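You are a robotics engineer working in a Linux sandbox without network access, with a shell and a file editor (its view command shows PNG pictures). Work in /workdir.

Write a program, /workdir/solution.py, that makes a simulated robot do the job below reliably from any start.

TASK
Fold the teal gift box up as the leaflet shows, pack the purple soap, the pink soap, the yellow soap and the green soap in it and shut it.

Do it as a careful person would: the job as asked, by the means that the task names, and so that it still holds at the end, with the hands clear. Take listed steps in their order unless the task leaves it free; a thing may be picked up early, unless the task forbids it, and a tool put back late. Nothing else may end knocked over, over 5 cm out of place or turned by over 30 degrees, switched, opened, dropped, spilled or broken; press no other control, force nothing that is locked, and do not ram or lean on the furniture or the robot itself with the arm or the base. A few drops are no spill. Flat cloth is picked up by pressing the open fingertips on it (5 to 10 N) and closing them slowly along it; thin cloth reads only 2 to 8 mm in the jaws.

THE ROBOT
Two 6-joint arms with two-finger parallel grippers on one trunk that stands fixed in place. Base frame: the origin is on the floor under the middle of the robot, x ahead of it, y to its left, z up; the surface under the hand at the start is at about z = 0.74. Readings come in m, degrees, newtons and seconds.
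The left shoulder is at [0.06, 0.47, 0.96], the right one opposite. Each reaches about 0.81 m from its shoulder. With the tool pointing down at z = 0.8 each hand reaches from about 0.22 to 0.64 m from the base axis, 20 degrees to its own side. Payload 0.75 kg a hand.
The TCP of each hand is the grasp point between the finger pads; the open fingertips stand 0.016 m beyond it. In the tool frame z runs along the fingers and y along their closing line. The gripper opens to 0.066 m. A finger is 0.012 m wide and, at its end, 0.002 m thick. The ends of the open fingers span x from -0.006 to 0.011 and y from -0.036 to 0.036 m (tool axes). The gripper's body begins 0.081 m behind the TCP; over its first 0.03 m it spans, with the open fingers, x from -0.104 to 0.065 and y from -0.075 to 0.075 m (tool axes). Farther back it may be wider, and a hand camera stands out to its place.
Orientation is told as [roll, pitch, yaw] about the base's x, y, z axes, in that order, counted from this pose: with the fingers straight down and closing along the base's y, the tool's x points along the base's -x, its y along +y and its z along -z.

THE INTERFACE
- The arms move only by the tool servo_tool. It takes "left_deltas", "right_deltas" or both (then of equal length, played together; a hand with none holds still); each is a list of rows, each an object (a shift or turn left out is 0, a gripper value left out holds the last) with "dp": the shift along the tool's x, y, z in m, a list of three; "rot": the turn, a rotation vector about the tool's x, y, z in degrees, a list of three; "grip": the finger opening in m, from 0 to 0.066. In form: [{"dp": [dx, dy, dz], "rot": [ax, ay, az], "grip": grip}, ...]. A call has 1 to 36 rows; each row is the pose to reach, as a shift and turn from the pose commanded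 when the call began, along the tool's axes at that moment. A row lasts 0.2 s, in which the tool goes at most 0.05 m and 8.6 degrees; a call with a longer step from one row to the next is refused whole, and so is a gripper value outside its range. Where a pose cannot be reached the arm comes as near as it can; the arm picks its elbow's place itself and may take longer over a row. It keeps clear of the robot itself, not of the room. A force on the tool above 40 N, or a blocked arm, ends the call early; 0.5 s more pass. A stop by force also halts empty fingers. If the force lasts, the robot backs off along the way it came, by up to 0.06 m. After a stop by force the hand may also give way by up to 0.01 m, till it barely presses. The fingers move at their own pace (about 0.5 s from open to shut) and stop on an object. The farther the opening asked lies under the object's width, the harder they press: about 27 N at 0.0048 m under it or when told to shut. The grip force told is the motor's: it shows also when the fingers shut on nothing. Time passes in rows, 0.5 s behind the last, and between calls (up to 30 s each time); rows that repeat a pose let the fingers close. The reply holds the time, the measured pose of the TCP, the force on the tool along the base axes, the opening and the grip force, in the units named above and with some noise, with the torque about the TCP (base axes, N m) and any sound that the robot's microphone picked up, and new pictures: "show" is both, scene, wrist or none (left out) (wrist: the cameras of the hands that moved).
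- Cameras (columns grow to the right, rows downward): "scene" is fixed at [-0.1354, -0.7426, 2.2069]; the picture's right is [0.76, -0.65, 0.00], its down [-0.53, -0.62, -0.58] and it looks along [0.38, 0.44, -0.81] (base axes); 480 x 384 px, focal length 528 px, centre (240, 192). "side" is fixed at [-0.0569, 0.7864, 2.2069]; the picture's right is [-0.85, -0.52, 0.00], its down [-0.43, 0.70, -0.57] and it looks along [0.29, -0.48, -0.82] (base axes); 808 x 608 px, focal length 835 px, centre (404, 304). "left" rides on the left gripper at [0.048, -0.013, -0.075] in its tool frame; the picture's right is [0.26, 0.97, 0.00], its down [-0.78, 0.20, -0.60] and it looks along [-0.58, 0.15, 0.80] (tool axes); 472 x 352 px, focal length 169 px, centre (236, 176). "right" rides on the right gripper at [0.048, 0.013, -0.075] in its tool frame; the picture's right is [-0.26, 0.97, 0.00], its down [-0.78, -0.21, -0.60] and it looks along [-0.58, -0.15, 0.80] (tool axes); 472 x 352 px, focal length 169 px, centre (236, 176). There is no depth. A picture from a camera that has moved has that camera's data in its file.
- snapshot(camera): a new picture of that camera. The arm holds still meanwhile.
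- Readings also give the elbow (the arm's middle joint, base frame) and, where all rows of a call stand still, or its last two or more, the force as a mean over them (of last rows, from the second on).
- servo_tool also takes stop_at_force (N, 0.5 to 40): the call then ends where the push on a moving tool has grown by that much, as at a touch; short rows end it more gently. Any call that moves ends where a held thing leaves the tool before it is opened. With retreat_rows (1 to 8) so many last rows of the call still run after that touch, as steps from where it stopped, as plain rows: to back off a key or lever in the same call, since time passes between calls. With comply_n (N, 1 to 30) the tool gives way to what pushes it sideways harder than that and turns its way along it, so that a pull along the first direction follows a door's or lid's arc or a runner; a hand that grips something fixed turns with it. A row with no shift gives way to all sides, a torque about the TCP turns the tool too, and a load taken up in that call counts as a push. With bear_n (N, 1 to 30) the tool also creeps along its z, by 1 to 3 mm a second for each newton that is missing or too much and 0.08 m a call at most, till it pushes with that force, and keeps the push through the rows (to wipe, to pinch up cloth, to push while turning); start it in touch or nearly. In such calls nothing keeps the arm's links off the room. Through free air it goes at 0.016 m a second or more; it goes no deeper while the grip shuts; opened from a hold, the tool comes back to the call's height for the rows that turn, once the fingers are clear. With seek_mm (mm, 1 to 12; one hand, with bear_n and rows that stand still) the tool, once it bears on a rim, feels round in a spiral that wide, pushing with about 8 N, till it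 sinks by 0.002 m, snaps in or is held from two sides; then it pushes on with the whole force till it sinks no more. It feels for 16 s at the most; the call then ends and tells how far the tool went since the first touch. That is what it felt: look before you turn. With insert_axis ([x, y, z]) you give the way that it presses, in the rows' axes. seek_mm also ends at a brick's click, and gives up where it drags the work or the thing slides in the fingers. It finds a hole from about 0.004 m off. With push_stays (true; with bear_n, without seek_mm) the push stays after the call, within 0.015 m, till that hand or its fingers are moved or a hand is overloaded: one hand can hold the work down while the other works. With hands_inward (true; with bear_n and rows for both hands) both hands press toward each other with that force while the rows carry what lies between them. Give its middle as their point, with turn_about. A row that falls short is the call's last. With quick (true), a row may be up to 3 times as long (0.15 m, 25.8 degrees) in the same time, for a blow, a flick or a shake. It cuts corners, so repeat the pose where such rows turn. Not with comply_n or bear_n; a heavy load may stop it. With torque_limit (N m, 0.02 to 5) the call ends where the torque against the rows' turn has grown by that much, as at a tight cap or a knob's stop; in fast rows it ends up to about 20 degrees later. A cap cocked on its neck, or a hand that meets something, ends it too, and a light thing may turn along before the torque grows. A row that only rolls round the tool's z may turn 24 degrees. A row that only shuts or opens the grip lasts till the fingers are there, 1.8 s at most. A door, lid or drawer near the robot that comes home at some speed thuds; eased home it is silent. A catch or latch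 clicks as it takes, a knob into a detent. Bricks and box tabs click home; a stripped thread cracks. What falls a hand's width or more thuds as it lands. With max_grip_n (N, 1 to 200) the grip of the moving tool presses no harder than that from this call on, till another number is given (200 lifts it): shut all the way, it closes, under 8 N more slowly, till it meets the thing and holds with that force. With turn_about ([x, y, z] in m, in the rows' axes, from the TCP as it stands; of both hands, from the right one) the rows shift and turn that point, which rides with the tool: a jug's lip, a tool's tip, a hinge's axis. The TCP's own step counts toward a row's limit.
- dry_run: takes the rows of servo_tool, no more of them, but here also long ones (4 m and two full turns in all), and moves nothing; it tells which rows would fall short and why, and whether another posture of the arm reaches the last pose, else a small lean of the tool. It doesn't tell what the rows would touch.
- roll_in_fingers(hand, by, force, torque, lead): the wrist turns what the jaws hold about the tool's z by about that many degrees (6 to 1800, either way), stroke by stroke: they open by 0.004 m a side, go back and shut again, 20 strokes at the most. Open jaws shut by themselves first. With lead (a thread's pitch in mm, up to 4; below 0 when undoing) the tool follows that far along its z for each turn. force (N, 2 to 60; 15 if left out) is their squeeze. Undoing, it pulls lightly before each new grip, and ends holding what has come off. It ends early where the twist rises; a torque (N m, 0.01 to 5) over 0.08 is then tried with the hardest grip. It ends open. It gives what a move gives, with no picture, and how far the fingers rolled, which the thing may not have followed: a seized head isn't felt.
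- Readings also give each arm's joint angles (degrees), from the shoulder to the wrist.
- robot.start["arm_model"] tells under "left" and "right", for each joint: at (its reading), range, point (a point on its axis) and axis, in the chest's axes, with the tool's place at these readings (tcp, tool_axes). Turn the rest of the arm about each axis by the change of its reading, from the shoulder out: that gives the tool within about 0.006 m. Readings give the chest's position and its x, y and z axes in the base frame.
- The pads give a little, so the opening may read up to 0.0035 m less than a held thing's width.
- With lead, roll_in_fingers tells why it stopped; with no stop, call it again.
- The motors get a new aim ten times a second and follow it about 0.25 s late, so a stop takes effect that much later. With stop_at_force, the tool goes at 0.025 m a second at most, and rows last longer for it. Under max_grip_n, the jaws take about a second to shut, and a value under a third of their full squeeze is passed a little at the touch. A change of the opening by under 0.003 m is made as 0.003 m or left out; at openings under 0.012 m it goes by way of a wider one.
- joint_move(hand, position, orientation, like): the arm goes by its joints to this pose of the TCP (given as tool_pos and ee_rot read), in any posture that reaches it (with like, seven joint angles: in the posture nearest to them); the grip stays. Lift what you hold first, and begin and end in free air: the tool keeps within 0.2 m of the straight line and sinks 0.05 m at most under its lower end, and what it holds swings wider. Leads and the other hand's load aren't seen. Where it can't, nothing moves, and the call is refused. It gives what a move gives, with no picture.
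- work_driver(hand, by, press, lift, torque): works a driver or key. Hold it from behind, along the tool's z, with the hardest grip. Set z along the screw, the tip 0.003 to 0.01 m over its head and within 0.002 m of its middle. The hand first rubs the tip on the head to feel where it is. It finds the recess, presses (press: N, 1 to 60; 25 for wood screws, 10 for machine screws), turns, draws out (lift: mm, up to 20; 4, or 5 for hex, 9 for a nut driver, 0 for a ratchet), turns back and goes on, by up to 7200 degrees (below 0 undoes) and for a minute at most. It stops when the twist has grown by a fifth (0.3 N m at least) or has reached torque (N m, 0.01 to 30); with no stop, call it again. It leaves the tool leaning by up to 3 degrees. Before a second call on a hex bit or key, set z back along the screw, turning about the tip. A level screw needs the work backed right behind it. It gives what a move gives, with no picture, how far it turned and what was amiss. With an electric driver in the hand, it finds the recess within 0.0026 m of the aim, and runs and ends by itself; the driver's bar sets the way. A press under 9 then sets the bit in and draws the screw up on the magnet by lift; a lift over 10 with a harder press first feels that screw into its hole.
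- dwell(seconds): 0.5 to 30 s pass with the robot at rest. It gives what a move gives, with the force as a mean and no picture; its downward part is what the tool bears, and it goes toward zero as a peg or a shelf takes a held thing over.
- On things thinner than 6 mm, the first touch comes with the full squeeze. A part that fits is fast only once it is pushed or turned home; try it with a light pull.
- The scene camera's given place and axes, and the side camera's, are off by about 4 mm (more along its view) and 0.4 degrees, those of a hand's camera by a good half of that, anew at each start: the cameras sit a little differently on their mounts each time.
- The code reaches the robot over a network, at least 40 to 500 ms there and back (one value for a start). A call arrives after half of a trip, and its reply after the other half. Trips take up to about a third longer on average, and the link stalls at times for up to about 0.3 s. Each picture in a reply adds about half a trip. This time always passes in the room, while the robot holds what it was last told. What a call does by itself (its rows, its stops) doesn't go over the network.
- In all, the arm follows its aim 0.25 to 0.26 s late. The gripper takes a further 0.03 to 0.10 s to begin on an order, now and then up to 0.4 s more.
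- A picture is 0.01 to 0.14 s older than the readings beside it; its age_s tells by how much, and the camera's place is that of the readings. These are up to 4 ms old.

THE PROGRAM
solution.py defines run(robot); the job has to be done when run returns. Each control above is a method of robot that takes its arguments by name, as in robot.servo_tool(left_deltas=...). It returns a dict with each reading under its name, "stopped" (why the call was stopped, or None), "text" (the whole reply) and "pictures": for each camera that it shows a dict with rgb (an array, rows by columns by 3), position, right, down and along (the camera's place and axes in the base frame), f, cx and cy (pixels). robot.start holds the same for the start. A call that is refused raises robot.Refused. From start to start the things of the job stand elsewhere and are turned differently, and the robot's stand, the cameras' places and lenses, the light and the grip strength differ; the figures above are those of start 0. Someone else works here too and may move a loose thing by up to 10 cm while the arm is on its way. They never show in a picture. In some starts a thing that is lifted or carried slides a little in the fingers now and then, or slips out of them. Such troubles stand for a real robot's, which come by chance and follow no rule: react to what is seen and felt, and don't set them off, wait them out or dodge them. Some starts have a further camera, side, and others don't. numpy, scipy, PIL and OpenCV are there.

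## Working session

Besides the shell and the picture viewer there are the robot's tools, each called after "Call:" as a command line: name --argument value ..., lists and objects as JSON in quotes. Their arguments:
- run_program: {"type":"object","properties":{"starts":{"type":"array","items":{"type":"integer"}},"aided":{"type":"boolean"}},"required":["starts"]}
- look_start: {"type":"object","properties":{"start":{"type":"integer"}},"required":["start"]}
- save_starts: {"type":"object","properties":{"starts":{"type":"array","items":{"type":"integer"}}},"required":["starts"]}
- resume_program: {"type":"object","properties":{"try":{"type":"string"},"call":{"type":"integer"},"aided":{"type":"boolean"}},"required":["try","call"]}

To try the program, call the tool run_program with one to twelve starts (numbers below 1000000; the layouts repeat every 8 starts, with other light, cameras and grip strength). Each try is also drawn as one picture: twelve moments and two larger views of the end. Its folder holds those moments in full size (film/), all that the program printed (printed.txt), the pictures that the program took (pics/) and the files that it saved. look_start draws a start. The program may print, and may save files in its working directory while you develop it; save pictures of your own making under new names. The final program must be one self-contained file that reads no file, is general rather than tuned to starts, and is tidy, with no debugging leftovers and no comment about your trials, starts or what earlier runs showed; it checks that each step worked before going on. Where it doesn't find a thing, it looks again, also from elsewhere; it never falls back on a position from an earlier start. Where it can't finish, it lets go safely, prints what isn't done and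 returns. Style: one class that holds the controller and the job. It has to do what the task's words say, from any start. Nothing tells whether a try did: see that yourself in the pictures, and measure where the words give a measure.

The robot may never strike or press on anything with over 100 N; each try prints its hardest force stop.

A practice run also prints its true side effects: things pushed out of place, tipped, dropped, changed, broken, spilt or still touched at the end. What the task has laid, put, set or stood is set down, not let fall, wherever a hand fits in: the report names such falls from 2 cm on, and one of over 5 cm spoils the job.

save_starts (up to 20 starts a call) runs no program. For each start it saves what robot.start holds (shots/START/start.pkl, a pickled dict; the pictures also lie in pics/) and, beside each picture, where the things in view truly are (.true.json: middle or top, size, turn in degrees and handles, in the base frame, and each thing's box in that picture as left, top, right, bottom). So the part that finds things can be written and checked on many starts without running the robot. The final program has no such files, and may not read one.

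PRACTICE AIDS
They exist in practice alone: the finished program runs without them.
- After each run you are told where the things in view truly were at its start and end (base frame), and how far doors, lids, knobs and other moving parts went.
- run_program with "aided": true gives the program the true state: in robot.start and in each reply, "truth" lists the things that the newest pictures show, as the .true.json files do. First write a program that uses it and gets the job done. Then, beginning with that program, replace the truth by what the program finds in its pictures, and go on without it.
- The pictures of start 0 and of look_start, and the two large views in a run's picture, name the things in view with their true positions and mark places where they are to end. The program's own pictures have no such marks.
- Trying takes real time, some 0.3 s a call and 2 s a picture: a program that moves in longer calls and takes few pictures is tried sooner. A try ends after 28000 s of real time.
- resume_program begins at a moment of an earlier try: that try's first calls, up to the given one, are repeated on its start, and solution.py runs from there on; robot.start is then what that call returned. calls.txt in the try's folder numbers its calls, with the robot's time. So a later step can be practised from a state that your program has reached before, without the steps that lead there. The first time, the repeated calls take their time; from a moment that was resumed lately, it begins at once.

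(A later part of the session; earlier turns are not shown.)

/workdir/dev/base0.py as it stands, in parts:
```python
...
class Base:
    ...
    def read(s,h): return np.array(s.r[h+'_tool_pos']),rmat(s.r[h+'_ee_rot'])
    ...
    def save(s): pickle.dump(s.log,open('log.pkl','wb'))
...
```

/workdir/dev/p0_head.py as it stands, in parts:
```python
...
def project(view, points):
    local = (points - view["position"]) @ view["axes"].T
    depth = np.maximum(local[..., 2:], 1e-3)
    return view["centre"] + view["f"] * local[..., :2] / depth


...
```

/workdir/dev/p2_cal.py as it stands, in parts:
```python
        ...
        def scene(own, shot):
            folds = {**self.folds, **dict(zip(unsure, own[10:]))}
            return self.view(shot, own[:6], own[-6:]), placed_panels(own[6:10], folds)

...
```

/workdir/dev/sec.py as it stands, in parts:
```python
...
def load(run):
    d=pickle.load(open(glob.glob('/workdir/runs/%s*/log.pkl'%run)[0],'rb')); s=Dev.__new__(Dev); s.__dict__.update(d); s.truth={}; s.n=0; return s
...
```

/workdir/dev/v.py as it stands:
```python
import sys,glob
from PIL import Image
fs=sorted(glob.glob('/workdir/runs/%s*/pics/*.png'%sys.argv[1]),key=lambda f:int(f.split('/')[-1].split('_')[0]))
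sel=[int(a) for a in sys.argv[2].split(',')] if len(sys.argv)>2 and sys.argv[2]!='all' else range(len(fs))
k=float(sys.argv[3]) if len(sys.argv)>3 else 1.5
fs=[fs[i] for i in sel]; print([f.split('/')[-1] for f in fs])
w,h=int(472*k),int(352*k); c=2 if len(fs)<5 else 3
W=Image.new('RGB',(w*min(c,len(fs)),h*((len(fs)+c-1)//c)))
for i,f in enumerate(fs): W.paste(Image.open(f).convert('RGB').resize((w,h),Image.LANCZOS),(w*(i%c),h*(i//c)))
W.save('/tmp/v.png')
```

Call:
resume_program --try "053_start5" --call 265 --aided true

```text
start 5: the program ran to its end; ended at 1020 s after 35 calls; force stops 0; side effects: none; picture: runs/054_start5/film.png
truly, at the start (base frame, m): teal gift box middle [0.403, 0.03, 0.741], turned -87.0 degrees; purple soap middle [0.4, 0.305, 0.749], turned -98.0 degrees; teal gift box inside top [0.404, 0.03, 0.743], turned -87.0 degrees; pink soap middle [0.583, 0.272, 0.749], turned -66.0 degrees; yellow soap middle [0.308, -0.215, 0.749], turned -73.0 degrees; green soap middle [0.587, -0.198, 0.749], turned -85.0 degrees; teal gift box right front ear middle [0.329, -0.106, 0.741], turned to 0.0 degrees (shut 90.0, open 0.0); teal gift box right side middle [0.41, -0.102, 0.741], turned to 0.0 degrees (shut 90.0, open 0.0); teal gift box left side middle [0.395, 0.162, 0.741], turned to 0.0 degrees (shut 90.0, open 0.0); teal gift box left front ear middle [0.314, 0.157, 0.741], turned to 0.0 degrees (shut 90.0, open 0.0); teal gift box front wall middle [0.323, 0.025, 0.741], turned to -0.0 degrees (shut 90.0, open 0.0); teal gift box wall top middle [0.299, 0.024, 0.741], turned to -0.0 degrees (shut 90.0, open 0.0); teal gift box left back ear middle [0.474, 0.166, 0.741], turned to 0.0 degrees (shut 90.0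, open 0.0); teal gift box right back ear middle [0.489, -0.097, 0.741], turned to 0.0 degrees (shut 90.0, open 0.0); teal gift box inner wall middle [0.276, 0.023, 0.741], turned to -0.0 degrees (shut 90.0, open 0.0); teal gift box back wall middle [0.482, 0.034, 0.741], turned to -0.0 degrees (shut 90.0, open 0.0)
truly, at the end (base frame, m): teal gift box middle [0.363, 0.039, 0.741], turned -179.0 degrees; purple soap middle [0.438, 0.021, 0.752], turned -179.0 degrees; pink soap middle [0.391, 0.02, 0.752], turned 175.0 degrees; yellow soap middle [0.291, 0.021, 0.752], turned -179.0 degrees; green soap middle [0.343, 0.021, 0.752], turned -180.0 degrees; teal gift box wall top middle [0.362, 0.095, 0.783], turned to 82.0 degrees (shut 90.0, open 0.0); teal gift box front wall middle [0.362, 0.098, 0.762], turned to 89.3 degrees (shut 90.0, open 0.0); teal gift box inner wall middle [0.363, 0.091, 0.763], turned to 96.9 degrees (shut 90.0, open 0.0); teal gift box lid flap middle [0.363, 0.087, 0.764], turned to 85.3 degrees (shut 90.0, open 0.0); teal gift box lid middle [0.363, 0.032, 0.781], turned to 94.1 degrees (shut 90.0, open 0.0); teal gift box left lid wing middle [0.471, 0.035, 0.767], turned to 87.3 degrees (shut 90.0, open 0.0); teal gift box left side middle [0.475, 0.04, 0.762], turned to 89.7 degrees (shut 90.0, open 0.0); teal gift box right lid wing middle [0.255, 0.033, 0.767], turned to 87.3 degrees (shut 90.0, open 0.0); teal gift box right side middle [0.251, 0.038, 0.762], turned to 89.7 degrees (shut 90.0, open 0.0); teal gift box back wall middle [0.364, -0.021, 0.762], turned to 86.9 degrees (shut 90.0, open 0.0); box leaflet middle [0.802, 0.008, 0.873], turned -84.0 degrees
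truly, parts that move: teal gift box right front ear turns from 90 (shut) to 0 (open) degrees: 0 at the start, 0 to 0 on the way, 0 at the end; teal gift box right side turns from 90 (shut) to 0 (open) degrees: 0 at the start, 0 to 89.7 on the way, 89.7 at the end; teal gift box left side turns from 90 (shut) to 0 (open) degrees: 0 at the start, 0 to 89.7 on the way, 89.7 at the end; teal gift box left front ear turns from 90 (shut) to 0 (open) degrees: 0 at the start, 0 to 0 on the way, 0 at the end; teal gift box front wall turns from 90 (shut) to 0 (open) degrees: -0 at the start, -0 to 90.4 on the way, 89.3 at the end; teal gift box wall top turns from 90 (shut) to 0 (open) degrees: -0 at the start, -0 to 92.6 on the way, 82 at the end; teal gift box left back ear turns from 90 (shut) to 0 (open) degrees: 0 at the start, 0 to 92 on the way, 89.3 at the end; teal gift box right back ear turns from 90 (shut) to 0 (open) degrees: 0 at the start, 0 to 92.1 on the way, 89.3 at the end
267 wall [0.0081]
275 steer | back=91 lbe=90 lid=14 rbe=90 top=82 | ([0.363, 0.035, 0.751], -89.0, 9) | err L [ 2  1 -2] R [ 3 -2  0] Ft -0.5 -1.1
276 steer | lid=36 | ([0.363, 0.036, 0.744], -90.0, 2) | err L [ 2  1 -2] R [ 3 -1 -1] Ft -0.8 -1.4
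277 steer | lid=50 | ([0.363, 0.036, 0.741], -90.0, 0) | err L [ 2  1 -1] R [3 0 1] Ft -1.2 -1.6
278 steer | lid=63 | ([0.363, 0.036, 0.741], -90.0, 0) | err L [ 2  1 -2] R [3 0 0] Ft -1.5 -1.3
279 ready |  | ([0.363, 0.036, 0.741], -90.0, 0) | err L [1 0 0] R [3 0 0] Ft -0.3 -1.2
280 steer | tuck=81 | ([0.363, 0.037, 0.741], -90.0, 0) | err L [ 2  2 -2] R [4 1 1] Ft -1.1 -0.7
281 steer | tuck=100 | ([0.363, 0.038, 0.741], -90.0, 0) | err L [ 1  2 -2] R [4 2 1] Ft -2.5 -1.6
282 steer | tuck=113 | ([0.363, 0.038, 0.741], -89.0, 0) | err L [-1  1 -2] R [4 2 1] Ft -3.0 -2.1
283 steer | back=87 lid=66 | ([0.364, 0.038, 0.741], -90.0, 0) | err L [ 0  4 -3] R [5 1 1] Ft -3.3 -2.3
284 steer | back=89 tuck=111 | ([0.364, 0.038, 0.741], -90.0, 0) | err L [ 0  5 -4] R [ 5 -1  7] Ft -3.6 -3.1
285 steer | back=91 tuck=107 | ([0.364, 0.039, 0.741], -90.0, 0) | err L [ 0  7 -7] R [ 6 -1 10] Ft -4.3 -3.7
286 steer | lid=72 tuck=102 | ([0.364, 0.039, 0.741], -90.0, 0) | err L [-1  7 -9] R [ 6  0 11] Ft -4.9 -4.4
287 left out | lid=82 tuck=95 | ([0.363, 0.039, 0.741], -89.0, 0) | err L [-1  0 -1] R [4 1 2] Ft 0.0 -0.2
288 press | back=87 lid=94 tuck=86 | ([0.363, 0.039, 0.741], -89.0, 0) | err L [-1  0  0] R [ 4 -3 -1] Ft 0.0 -0.4
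289 press | back=89 lbe=92 lw=87 rbe=92 | ([0.363, 0.039, 0.741], -89.0, 0) | err L [-1  0  0] R [ 4 -2  1] Ft 0.0 -0.4
290 shut | back=87 lbe=89 rbe=89 | ([0.363, 0.039, 0.741], -89.0, 0) | err L [-1  0  0] R [ 1 -2 -3] Ft 0.1 0.1
== ck shut call 290 t 922.8
2 [86.9, 94.1, 85.3, 87.3, 87.3, 82.0]
5 [86.9, 94.1, 85.3, 87.3, 87.3, 82.0]
15 [86.9, 94.1, 85.3, 87.3, 87.3, 82.0]
30 [86.9, 94.1, 85.3, 87.3, 87.3, 82.0]
30 [86.9, 94.1, 85.3, 87.3, 87.3, 82.0]
300 look lr n 713 moved [-1.   6.8  0.6] err [0.5 3.2 0.3] lid=89~0(94.1) 0.4s
```

```bash
cd /workdir; cat dev/e10.py; ls shots/0 shots/0/pics; python3 - <<'EOF'
import json,glob,pickle
for n in range(16):
    t={}
    for f in glob.glob(f'shots/{n}/pics/*.true.json'):
        d=json.load(open(f))
        L=d if isinstance(d,list) else d.get('things',d)
        for x in L: t[x['name']]=x
    print(n,len(glob.glob(f'shots/{n}/pics/*.png')),[(k.split()[0],v['centre'][:2],v['yaw']) for k,v in t.items() if k.endswith('soap') or k in('teal gift box','box leaflet')])
EOF
```

```text
def park(s,name):
    f=s.soap(name); h='left' if f[1]>0 else 'right'
    G=lambda z,g,f:s.pose(h,(0,0,z),0,grip=g,frame=f)
    s.travel({h:G(.03,.06,f)}); s.follow({h:[G(.006,.06,f)]},step=.01); s.follow({h:[G(.006,.0,f)]},hold=4); print(s.reading[h+'_gripper_width'],s.reading[h+'_grip_force'])
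    g=np.array([f[0]+.05,SIGN[h]*.30,f[2],0]); s.follow({h:[G(.012,0,f),G(.012,0,g),G(.006,0,g)]},step=.015)
    s.follow({h:[G(.006,.05,g)]},hold=3); s.let_go(h)
def main(s):
    s.sync(); park(s,'yellow')
    s.shift_box((.289,0),.03,.1528,15); s.sync(); s.tr('shifted')
    for h in HANDS: s.start_side(h); s.sync(); s.tr('rest')
    s.ck('started')
    for h in HANDS: s.fold_side(h); s.retire(OTHER[h]); s.retire(h); s.sync()
    s.shift_box((.33,0),.0,.1129,30); s.sync(); s.tr('shifted')
    s.ck('sides')
    for h in HANDS:
        s.hold_down(OTHER[h],(0,.035),lean=35)
        for end in (-1,1): s.fold_ear(h,end)
        s.retire(OTHER[h]); s.retire(h); s.sync()
    s.ck('ears'); s.shot('left'); s.shot('right')
shots/0:
pics
start.pkl

shots/0/pics:
000_left.json
000_left.png
000_left.true.json
000_right.json
000_right.png
000_right.true.json
000_scene.json
000_scene.png
000_scene.true.json
000_side.json
000_side.png
000_side.true.json
0 4 [('teal', [0.388, -0.002], -101.0), ('purple', [0.404, 0.27], -46.0), ('pink', [0.604, 0.185], -60.0), ('yellow', [0.395, -0.284], -68.0), ('green', [0.506, -0.23], -107.0)]
1 4 [('teal', [0.38, 0.002], -94.0), ('purple', [0.305, 0.281], -85.0), ('pink', [0.574, 0.206], -94.0), ('yellow', [0.306, -0.218], -99.0), ('green', [0.549, -0.213], -49.0)]
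2 4 [('teal', [0.395, 0.04], -89.0), ('purple', [0.426, 0.257], -124.0), ('pink', [0.587, 0.273], -65.0), ('yellow', [0.304, -0.189], -130.0), ('green', [0.476, -0.22], -68.0)]
3 4 [('teal', [0.385, -0.019], -95.0), ('purple', [0.331, 0.287], -66.0), ('pink', [0.508, 0.283], -134.0), ('yellow', [0.298, -0.246], -104.0), ('green', [0.415, -0.236], -58.0)]
4 4 [('teal', [0.387, 0.028], -59.0), ('purple', [0.434, 0.323], -83.0), ('pink', [0.551, 0.316], -103.0), ('yellow', [0.508, -0.168], -112.0), ('green', [0.603, -0.264], -54.0)]
5 4 [('teal', [0.403, 0.03], -87.0), ('purple', [0.4, 0.305], -98.0), ('pink', [0.583, 0.272], -66.0), ('yellow', [0.308, -0.215], -73.0), ('green', [0.587, -0.198], -85.0)]
6 4 [('teal', [0.401, 0.014], -93.0), ('purple', [0.382, 0.235], -72.0), ('pink', [0.556, 0.276], -66.0), ('yellow', [0.467, -0.233], -88.0), ('green', [0.616, -0.274], -95.0)]
7 4 [('teal', [0.402, -0.002], -84.0), ('purple', [0.443, 0.202], -75.0), ('pink', [0.613, 0.293], -123.0), ('yellow', [0.379, -0.273], -95.0), ('green', [0.563, -0.224], -65.0)]
8 4 [('teal', [0.388, -0.002], -101.0), ('purple', [0.404, 0.27], -46.0), ('pink', [0.604, 0.185], -60.0), ('yellow', [0.395, -0.284], -68.0), ('green', [0.506, -0.23], -107.0)]
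9 4 [('teal', [0.38, 0.002], -94.0), ('purple', [0.305, 0.281], -85.0), ('pink', [0.574, 0.206], -94.0), ('yellow', [0.306, -0.218], -99.0), ('green', [0.549, -0.213], -49.0)]
10 4 [('teal', [0.395, 0.04], -89.0), ('purple', [0.426, 0.257], -124.0), ('pink', [0.587, 0.273], -65.0), ('yellow', [0.304, -0.189], -130.0), ('green', [0.476, -0.22], -68.0)]
11 4 [('teal', [0.385, -0.019], -95.0), ('purple', [0.331, 0.287], -66.0), ('pink', [0.508, 0.283], -134.0), ('yellow', [0.298, -0.246], -104.0), ('green', [0.415, -0.236], -58.0)]
12 4 [('teal', [0.387, 0.028], -59.0), ('purple', [0.434, 0.323], -83.0), ('pink', [0.551, 0.316], -103.0), ('yellow', [0.508, -0.168], -112.0), ('green', [0.603, -0.264], -54.0)]
13 4 [('teal', [0.403, 0.03], -87.0), ('purple', [0.4, 0.305], -98.0), ('pink', [0.583, 0.272], -66.0), ('yellow', [0.308, -0.215], -73.0), ('green', [0.587, -0.198], -85.0)]
14 4 [('teal', [0.401, 0.014], -93.0), ('purple', [0.382, 0.235], -72.0), ('pink', [0.556, 0.276], -66.0), ('yellow', [0.467, -0.233], -88.0), ('green', [0.616, -0.274], -95.0)]
15 4 [('teal', [0.402, -0.002], -84.0), ('purple', [0.443, 0.202], -75.0), ('pink', [0.613, 0.293], -123.0), ('yellow', [0.379, -0.273], -95.0), ('green', [0.563, -0.224], -65.0)]
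```

```bash
cd /workdir && python3 - <<'EOF'
from PIL import Image
import glob
W=Image.new('RGB',(4*400,3*330))
for i,n in enumerate(range(12)):
    im=Image.open(glob.glob(f'shots/{n}/pics/*scene.png')[0]); 
    W.paste(im.crop((100,60,380,291)).resize((400,330),Image.LANCZOS),(400*(i%4),330*(i//4)))
W.save('/tmp/v.png')
EOF
```

```text
(no output)
```

View /tmp/v.png

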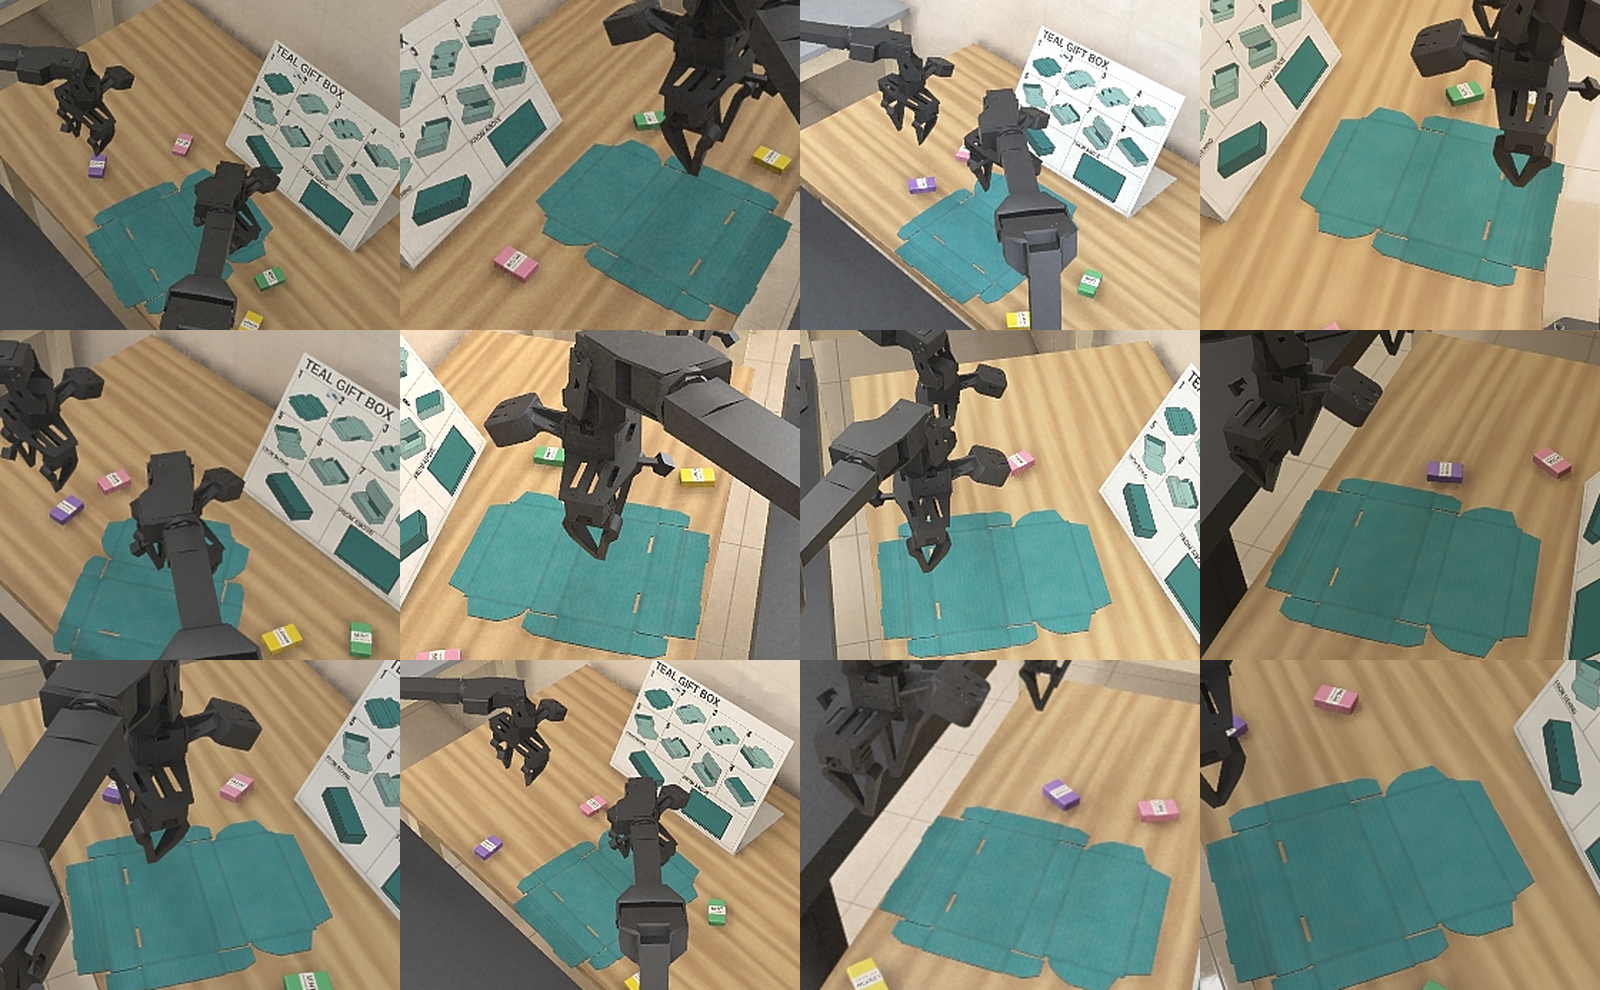

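```bash
cd /workdir && cat > /tmp/col.py <<'EOF'
import glob,pickle,json,sys
src=''.join(open(f).read() for f in sorted(glob.glob('/workdir/dev/p[0-9]_*.py'))); exec(src)
np.set_printoptions(precision=1,suppress=True,linewidth=200)
S={k:[] for k in('purple','pink','yellow','green','wood','teal')}
for n in range(16):
    st=pickle.load(open(f'shots/{n}/start.pkl','rb'))
    for cam,p in st['pictures'].items():
        v=dict(f=p['f'],centre=np.array([p['cx'],p['cy']]),position=np.array(p['position']),axes=np.array([p['right'],p['down'],p['along']]))
        d=json.load(open(f'shots/{n}/pics/000_{cam}.true.json')); L=d if isinstance(d,list) else d.get('things',d)
        hsv=cv2.cvtColor(p['rgb'].astype(np.float32)/255,cv2.COLOR_RGB2HSV)
        for t in L:
            k=t['name'].split()[0]
            if t['name'].endswith('soap'):
                l,tp,r,b=[int(a) for a in t['box']]
                R=hsv[max(tp-2,0):b+2,max(l-2,0):r+2].reshape(-1,3)
                lo,hi={'purple':(235,295),'pink':(310,360),'yellow':(43,70),'green':(100,160)}[k]
                m=(R[:,0]>lo)&(R[:,0]<hi)&(R[:,1]>.2)&(R[:,2]>.2)
                if m.sum()>25: S[k].append(np.median(R[m],0)*[1,100,100])
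        m=(hsv[...,0]>15)&(hsv[...,0]<60)&(hsv[...,1]>.3)&(hsv[...,2]>.3)
        S['wood'].append(np.r_[np.percentile(hsv[m][:,0],[1,50,98]),np.percentile(hsv[m][:,1],[50,98])*100])
        m=(hsv[...,0]>150)&(hsv[...,0]<220)&(hsv[...,1]>.3)&(hsv[...,2]>.2)
        S['teal'].append(np.r_[np.percentile(hsv[m][:,0],[1,50,99]),np.percentile(hsv[m][:,1],[50])*100])
for k,a in S.items():
    a=np.array(a); print(k,len(a),'min',a.min(0),'med',np.median(a,0),'max',a.max(0))
print(L[0])
EOF
python3 /tmp/col.py
cat > /tmp/edge.py <<'EOF'
import glob,pickle,json,sys
src=''.join(open(f).read() for f in sorted(glob.glob('/workdir/dev/p[0-9]_*.py'))); exec(src)
from PIL import Image,ImageDraw
W=Image.new('RGB',(8*200,2*450))
for n in range(16):
    st=pickle.load(open(f'shots/{n}/start.pkl','rb')); p=st['pictures']['side']
    v=dict(f=p['f'],centre=np.array([p['cx'],p['cy']]),position=np.array(p['position']),axes=np.array([p['right'],p['down'],p['along']]))
    g=np.stack(np.meshgrid(np.arange(.15,.35,.001),np.arange(-.45,.45,.002),[.74]),-1)[:,:,0]
    px=project(v,g).astype(np.float32)-.5
    im=Image.fromarray(cv2.remap(p['rgb'],px[...,0],px[...,1],cv2.INTER_LINEAR)); D=ImageDraw.Draw(im)
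    for y in range(0,450,30): D.line([(90,y),(90,y+8)],'red')
    D.text((2,2),str(n),'yellow'); W.paste(im,(200*(n%8),450*(n//8)))
W.save('/tmp/v.png')
EOF
python3 /tmp/edge.py
```

```text
Traceback (most recent call last):
  File "/tmp/col.py", line 14, in <module>
    l,tp,r,b=[int(a) for a in t['box']]
                              ~^^^^^^^
KeyError: 'box'
```

View /tmp/v.png

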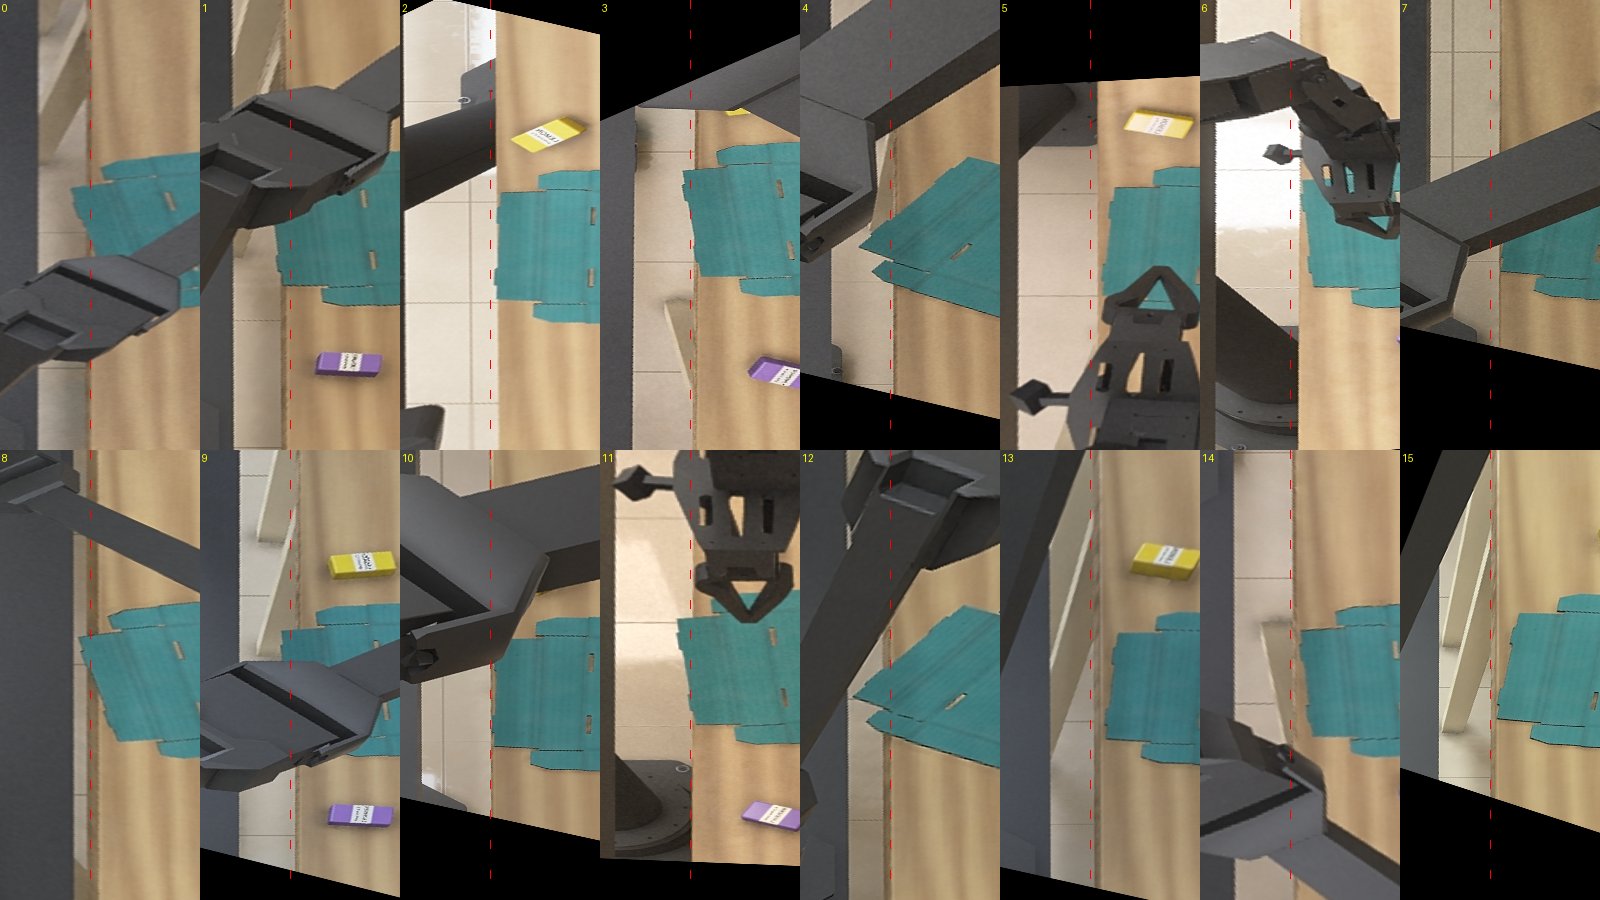

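```bash
cd /workdir && python3 -c "
import json;d=json.load(open('shots/0/pics/000_side.true.json'));L=d if isinstance(d,list) else d.get('things',d);print([t for t in L if 'soap' in t['name']][0])"; sed -i "s/t\['box'\]/[v for kk,v in t.items() if 'box' in kk or 'px' in kk or 'pic' in kk][0]/; s/^print(L\[0\])//" /tmp/col.py; python3 /tmp/col.py
```

```text
{'name': 'purple soap', 'centre': [0.404, 0.27, 0.749], 'size': [0.036, 0.062, 0.018], 'yaw': -46.0, 'tilt': 0, 'foot_top_z': [0.74, 0.758], 'box': [322, 434, 357, 460]}Traceback (most recent call last):
  File "/tmp/col.py", line 14, in <module>
    l,tp,r,b=[int(a) for a in [v for kk,v in t.items() if 'box' in kk or 'px' in kk or 'pic' in kk][0]]
                              ~~~~~~~~~~~~~~~~~~~~~~~~~~~~~~~~~~~~~~~~~~~~~~~~~~~~~~~~~~~~~~~~~~~~~^^^
IndexError: list index out of range
```

```bash
cd /workdir && sed -i "s/if t\['name'\].endswith('soap'):/if t['name'].endswith('soap') and 'box' in t:/" /tmp/col.py; python3 /tmp/col.py; cat dev/geo.py; python3 dev/v.py 053 0,1,4,5 1
```

```text
purple 56 min [258.1  26.3  42.9] med [273.2  34.1  66.7] max [289.2  40.2  91.8]
pink 50 min [332.5  21.2  51. ] med [346.7  30.5  82.4] max [356.   39.5  99.6]
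yellow 49 min [45.8 40.4 58.4] med [50.3 65.2 85.1] max [57.6 74.2 99.2]
green 54 min [115.5  27.2  38.8] med [130.2  36.7  66.3] max [141.   40.8  83.5]
wood 64 min [26.7 29.4 32.  31.1 34. ] med [30.9 34.3 37.8 37.7 43.5] max [37.5 41.1 54.8 44.4 51.8]
teal 64 min [157.2 169.5 171.6  39.6] med [169.6 178.3 181.9  44. ] max [181.2 186.3 211.3  51.6]
# dev only: collision model of the hands
from scipy.spatial import cKDTree
def _box(x,y,z,d=.008):
    g=[np.linspace(a,b,max(2,int(abs(b-a)/d)+1)) for a,b in (x,y,z)]
    P=np.stack(np.meshgrid(*g,indexing='ij'),-1); m=np.ones(P.shape[:3],bool); m[1:-1,1:-1,1:-1]=False
    return P[m]
def finger_pts(w):
    out=[]
    for z in np.r_[np.arange(.016,-.054,-.003),-.06,-.07,-.08]:
        t=min(.016-z,.07); x0,x1=-.004-t*.29,.007+t*.2; y0,y1=t*.11,.002+t*.36
        for sg in(1,-1): out.append(_box((x0,x1),(sg*(w/2+y0),sg*(w/2+y1)),(z,z),.005))
    return np.vstack(out)
BODY=np.vstack([_box((-.025,.025),(-.075,.075),(-.111,-.081)),_box((-.104,-.06),(-.025,.025),(-.135,-.081)),_box((-.07,0),(-.02,.02),(-.16,-.115)),
   _box((.035,.065),(-.03,.03),(-.10,-.072)),_box((0,.05),(-.02,.02),(-.11,-.085)),_box((-.03,.03),(-.035,.035),(-.22,-.111))])
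_FC={}
def hand_pts(s,h,joints,w):
    at,tool,pts,_=s.links(h,joints); k=round(w,3)
    if k not in _FC: _FC[k]=finger_pts(k)
    return at+_FC[k]@tool.T, at+BODY@tool.T, pts
def clearances(s,state):
    H={h:hand_pts(s,h,*state[h]) for h in HANDS}; out={}
    out['hands']=cKDTree(np.vstack(H['left'][:2])).query(np.vstack(H['right'][:2]))[0].min()
    for h in HANDS:
        A=np.vstack(hand_pts(s,h,state[h][0],.066)[:2]); out[h+' stand']=np.hypot(np.maximum(A[:,0]-.16,0),np.maximum(A[:,2]-.83,0)).min()-.019
        out[h+' table']=H[h][1][:,2].min()-s.box[2]
        out[h+' j6']=abs(state[h][0][4])/1000
    return out
def _panel_pts():
    out={}
    for n,(_,_,_,o) in PANELS.items():
        o=np.array(o); g=np.stack(np.meshgrid(np.arange(o[:,0].min(),o[:,0].max()+.001,.0055),np.arange(o[:,1].min(),o[:,1].max()+.001,.0055)),-1).reshape(-1,2)
        g=np.array([p for p in g if cv2.pointPolygonTest((o*1000).astype(np.float32),tuple(p*1000),True)>-1]+list(o)); out[n]=np.c_[g,np.full(len(g),CARD/2)]
    return out
PP=_panel_pts()
_cl=clearances
def clearances(s,state,free=()):
    out=_cl(s,state); T=panel_poses(s.folds); A,o=s.box_frame()
    names=np.concatenate([[n]*len(p) for n,p in PP.items()]); P=np.vstack([p@T[n][0].T+T[n][1] for n,p in PP.items()])@A.T+o
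    tree=cKDTree(P)
    for h in HANDS:
        d,i=tree.query(hand_pts(s,h,*state[h])[1]); out[h+' body/'+names[i[d.argmin()]]]=d.min()
        if h in free:
            d,i=tree.query(hand_pts(s,h,*state[h])[0]); out[h+' finger/'+names[i[d.argmin()]]]=d.min()+.007
    return out
['182_right.png', '207_left.png', '233_right.png', '257_left.png']
```

View /tmp/v.png

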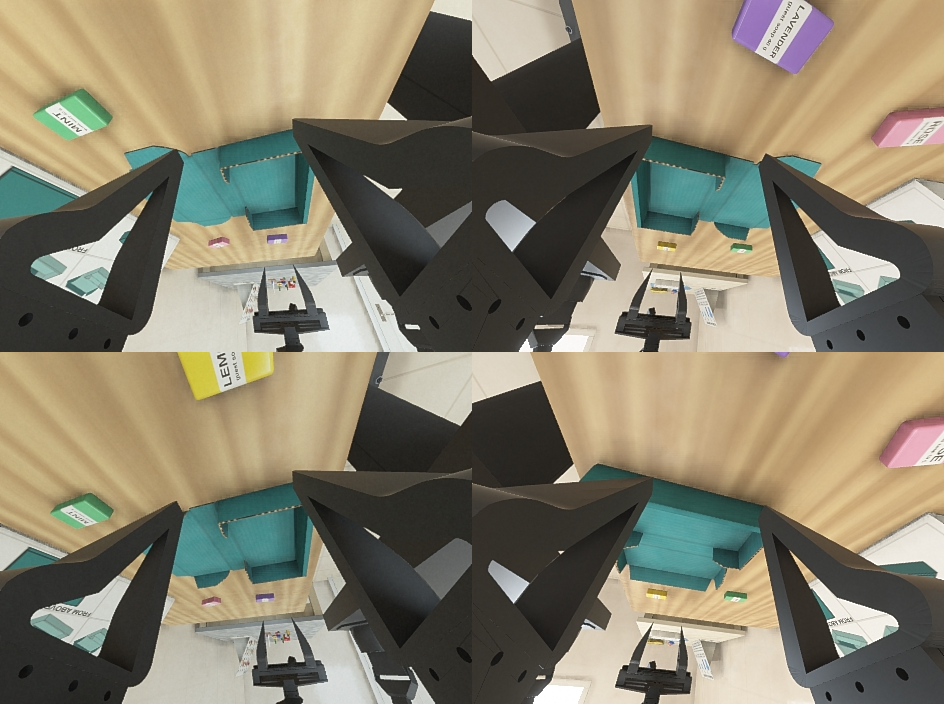

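```bash
cd /workdir && cat dev/e15.py; echo ------; cat dev/e12.py; echo -----; cat dev/e20.py; echo ----; cut -c1-200 runs/043_start5/printed.txt | tail -22; echo; cut -c1-170 runs/036_start5/printed.txt | tail -16; grep -h "flap over\|flap rest" runs/047*/printed.txt | cut -c1-60;  grep -h "fold_flap(" runs/047*/solution.py | tail -4; grep -h "side started\|rest\|side over" runs/022*/printed.txt | cut -c1-130
```

```text
def main(s):
    s.folds.update(top=60,inner=120,front=90)
    s.resync('right')
    def at(h,z, down=0): return s.pose(h, (-0.0515 if h=='left' else -.049, 0.07, z), 0, 27, 48, grip=0, push=(0, 0, -down))
    def show(tag):
        s.tr(tag)
        if not s.dry: print('    ',s.reading['left_contact_force'],s.reading['right_contact_force'],s.tip('right'),[s.truth[n]['now'] for n in('front','top','inner','left side','right side')])
    s.follow({'right':[at('right',.06)]})
    s.report('width', s.grasp(['left'],10))
    for d in (8,16):
        s.follow({'right':[at('right',.042,d)]},step=.003,hold=3); show('down %d'%d)
    s.wait(8); show('wait')
    s.release(['left'],.02); show('rel')
    s.travel({'left':at('left',.056)},.06); show('by'); s.ck('one')
    for d in (0,6,12,18):
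        s.follow({'left':[at('left',.042,d)]},step=.003,hold=3); show('down %d'%d)
    s.both(lambda h:[at(h,.044),at(h,.08)],step=.005); show('up'); s.ck('locked')
    s.shot('right'); s.shot('left')
------
def main(s):
    s.sync(); s.shift_box((.335,0),.0,.1129); s.sync(); s.tr('shifted')
    for end in HANDS:
        s.fold_ears(end); s.both(lambda h:[s.raised(s.goal[h],.07)]); s.both(lambda h:[s.pose(h,(0,.17,.08),-90,10,grip=.04)],free=True); s.sync(); s.tr('after')
    s.ck('ears'); s.shot('left'); s.shot('right')
-----
def main(s):
    s.shut_lid(); s.inspect('lid'); s.ck('shut'); s.shot('scene')
----
     [2.0, -2.4, 0.8] [-7.6, -9.3, 26.9] [-0.0482  0.0723  0.0466] [90.6, 60.2, 119.2, 87.5, 87.5]
117 down 16 | inner=114 top=66 | ([0.396, 0.006, 0.741], 1.0, 0) | err L [ 3  0 -2] R [ 1 -2  4] Ft -0.3 0.1
     [0.8, -0.6, 0.1] [-9.2, -11.5, 35.8] [-0.0475  0.0722  0.0459] [90.5, 65.6, 114.2, 87.8, 87.8]
118 wait | inner=107 top=74 | ([0.396, 0.006, 0.741], 1.0, 0) | err L [ 3  1 -2] R [ 2 -2  3] Ft -0.2 0.1
     [1.0, 0.5, -0.4] [-7.9, -7.9, 33.6] [-0.0468  0.0719  0.0452] [90.5, 73.6, 106.7, 88.2, 88.2]
  > 119 heard: click, click
119 rel | inner=95 ls=89 top=84 | ([0.396, 0.006, 0.741], 1.0, 0) | err L [ 3  1 -2] R [ 2 -2  2] Ft -0.3 0.2
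     [1.4, -0.9, -1.5] [-7.6, -6.7, 30.0] [-0.0465  0.072   0.0442] [90.7, 83.8, 95.2, 88.8, 88.8]
120 by | inner=90 top=90 | ([0.396, 0.006, 0.741], 1.0, 0) | err L [0 0 2] R [ 3 -2  1] Ft 0.2 0.1
     [2.4, -1.4, 4.2] [-3.2, -3.1, 30.7] [-0.0462  0.072   0.0434] [90.7, 89.6, 90.1, 89.1, 89.1]
== ck one call 120 t 422.4
121 down 0 |  | ([0.396, 0.006, 0.741], 1.0, 0) | err L [-1  1  2] R [ 3 -2  1] Ft 0.1 0.1
     [-2.9, 3.8, 7.4] [-3.3, -2.6, 30.2] [-0.0461  0.072   0.0433] [90.7, 90.8, 89.8, 89.2, 89.2]
122 down 6 | inner=87 top=94 | ([0.396, 0.006, 0.741], 1.0, 0) | err L [-1  1  2] R [ 3 -2  1] Ft 0.1 0.1
     [-8.7, 7.1, 13.9] [-2.9, -4.2, 29.3] [-0.0459  0.0721  0.0429] [90.7, 93.6, 86.9, 89.6, 89.6]
123 down 12 |  | ([0.396, 0.006, 0.741], 1.0, 0) | err L [-1  1  1] R [ 3 -2  1] Ft 0.3 0.1
     [0.9, -1.3, 20.4] [-2.8, -3.9, 30.1] [-0.0458  0.0718  0.0428] [90.7, 93.8, 86.7, 89.7, 89.7]
124 down 18 |  | ([0.396, 0.006, 0.741], 1.0, 0) | err L [-1  1  1] R [ 3 -2  1] Ft 0.6 0.1
     [-5.6, 4.6, 27.7] [-2.7, -3.5, 29.8] [-0.0457  0.0717  0.0428] [90.7, 93.9, 86.7, 89.7, 89.7]
125 up |  | ([0.394, 0.004, 0.742], 1.0, 0) | err L [ 0  2 -2] R [ 0 -5 -9] Ft 0.1 -0.1
     [0.3, -0.9, -7.8] [1.3, 1.1, -8.6] [-0.0491  0.0752  0.0709] [89.3, 92.3, 86.7, 89.7, 89.7]
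== ck locked call 125 t 435.6

103 roll | inner=88 lfe=94 ls=80 rfe=102 top=26 | ([0.398, 0.006, 0.741], -1.0, 0) | err L [ 4 -3  6] R [5 0 2] Ft 1.4 -0.1
104 roll | front=89 inner=106 lfe=89 ls=82 rfe=89 top=30 | ([0.398, 0.006, 0.741], -1.0, 0) | err L [ 7 -2  8] R [5 0 2] Ft 0.4 -0.1
105 roll | inner=114 ls=84 top=37 | ([0.398, 0.006, 0.741], -1.0, 0) | err L [10  0  6] R [5 0 3] Ft -0.1 -0.1
  > 106 stopped in row 3 (left hand): the held thing left the tool; the commanded pose is now the measured one
  > 107 stopped in row 1 (left hand): the held thing left the tool; the commanded pose is now the measured one
108 roll | front=90 inner=121 ls=87 top=49 | ([0.397, 0.006, 0.742], 0.0, 0) | err L [7 1 1] R [5 0 3] Ft 0.1 -0.1
109 width [0.0081]
109 squeezed | top=58 | ([0.397, 0.006, 0.742], -1.0, 0) | err L [ 5  2 -1] R [5 0 3] Ft 0.3 -0.0
== ck squeezed call 113 t 397.1
114 down | inner=120 top=51 | ([0.394, 0.006, 0.742], 1.0, 0) | err L [ 3  1 -1] R [ 3  4 16] Ft -0.4 0.1
115 down |  | ([0.394, 0.006, 0.742], 1.0, 0) | err L [ 3  1 -1] R [-1 -4  3] Ft -0.4 0.0
116 width [0.0081]
116 pressed | inner=121 top=58 | ([0.396, 0.006, 0.742], 1.0, 1) | err L [ 3  1 -1] R [-2 -4  3] Ft -0.3 0.0
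117 released | front=83 inner=89 ls=85 rs=85 top=36 | ([0.391, 0.01, 0.742], 7.0, 0) | err L [ 3  1 -1] R [-3 -4  3] Ft -0.4 0.2
119 after | front=79 inner=84 rfe=88 | ([0.381, 0.151, 0.789], 7.0, 8) | err L [ 0  0 -1] R [ 5  4 19] Ft 0.3 -0.1
== ck rolled call 119 t 413.5
147 flap over | tuck=154 | ([0.388, 0.093, 0.742], -90.0, 0)
149 flap rest | tuck=92 | ([0.388, 0.091, 0.742], -90.0, 0) 
169 flap over | rw=160 | ([0.347, 0.057, 0.742], 0.0, 0) | e
171 flap rest | rw=96 top=88 | ([0.348, 0.056, 0.742], 0.0, 
191 flap over | lw=167 | ([0.351, -0.045, 0.742], 0.0, 0) | 
193 flap rest | lw=100 top=86 | ([0.351, -0.045, 0.742], 0.0
    def fold_flap(self, hand, name):
    s.fold_flap('right','tuck'); s.inspect('tuck','back'); s.ck('tuck')
    s.fold_flap('right','right wing'); s.inspect('right wing','back'); s.ck('wing')
    s.fold_flap('left','left wing'); s.inspect('left wing','right wing','tuck','back'); s.ck('flaps')
23 side started | lfe=21 ls=41 | ([0.295, 0.005, 0.741], 0.0, 0) | err L [-0.4  3.4 -4.1] R [ 1.3 -0.1  1.7]
26 rest | lfe=8 ls=20 | ([0.295, 0.004, 0.742], 0.0, 0) | err L [-0.8 -0.1 -0.5] R [-1.5  0.2 -0.4]
31 side started | lfe=8 ls=20 rfe=27 rs=38 | ([0.296, 0.004, 0.741], 0.0, 0) | err L [0.5 2.5 0.6] R [-1.  -3.4 -4.9]
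34 rest | lfe=8 ls=20 rfe=12 rs=18 | ([0.296, 0.003, 0.742], 0.0, 0) | err L [-0.4  0.7  0.2] R [-1.7  1.   0.4]
39 side over | front=-3 lfe=5 ls=129 rfe=12 rs=18 | ([0.296, 0.003, 0.741], 0.0, 0) | err L [ 1.1  2.  -2. ] R [ 0.9 -2.2  1.3]
40 side rest | front=-2 lfe=5 ls=76 rfe=12 rs=18 | ([0.296, 0.003, 0.741], 0.0, 0) | err L [-0.2  0.5 -0.7] R [ 0.9 -2.1  1.4]
47 side over | front=-4 lfe=5 ls=76 rfe=7 rs=126 | ([0.297, 0.005, 0.741], 0.0, 0) | err L [1.  2.7 0.7] R [ 0.9 -1.1 -2.4]
48 side rest | front=-2 lfe=5 ls=76 rfe=8 rs=74 | ([0.297, 0.005, 0.741], 0.0, 0) | err L [1.  2.7 0.7] R [-0.8  0.6 -0.3]
```

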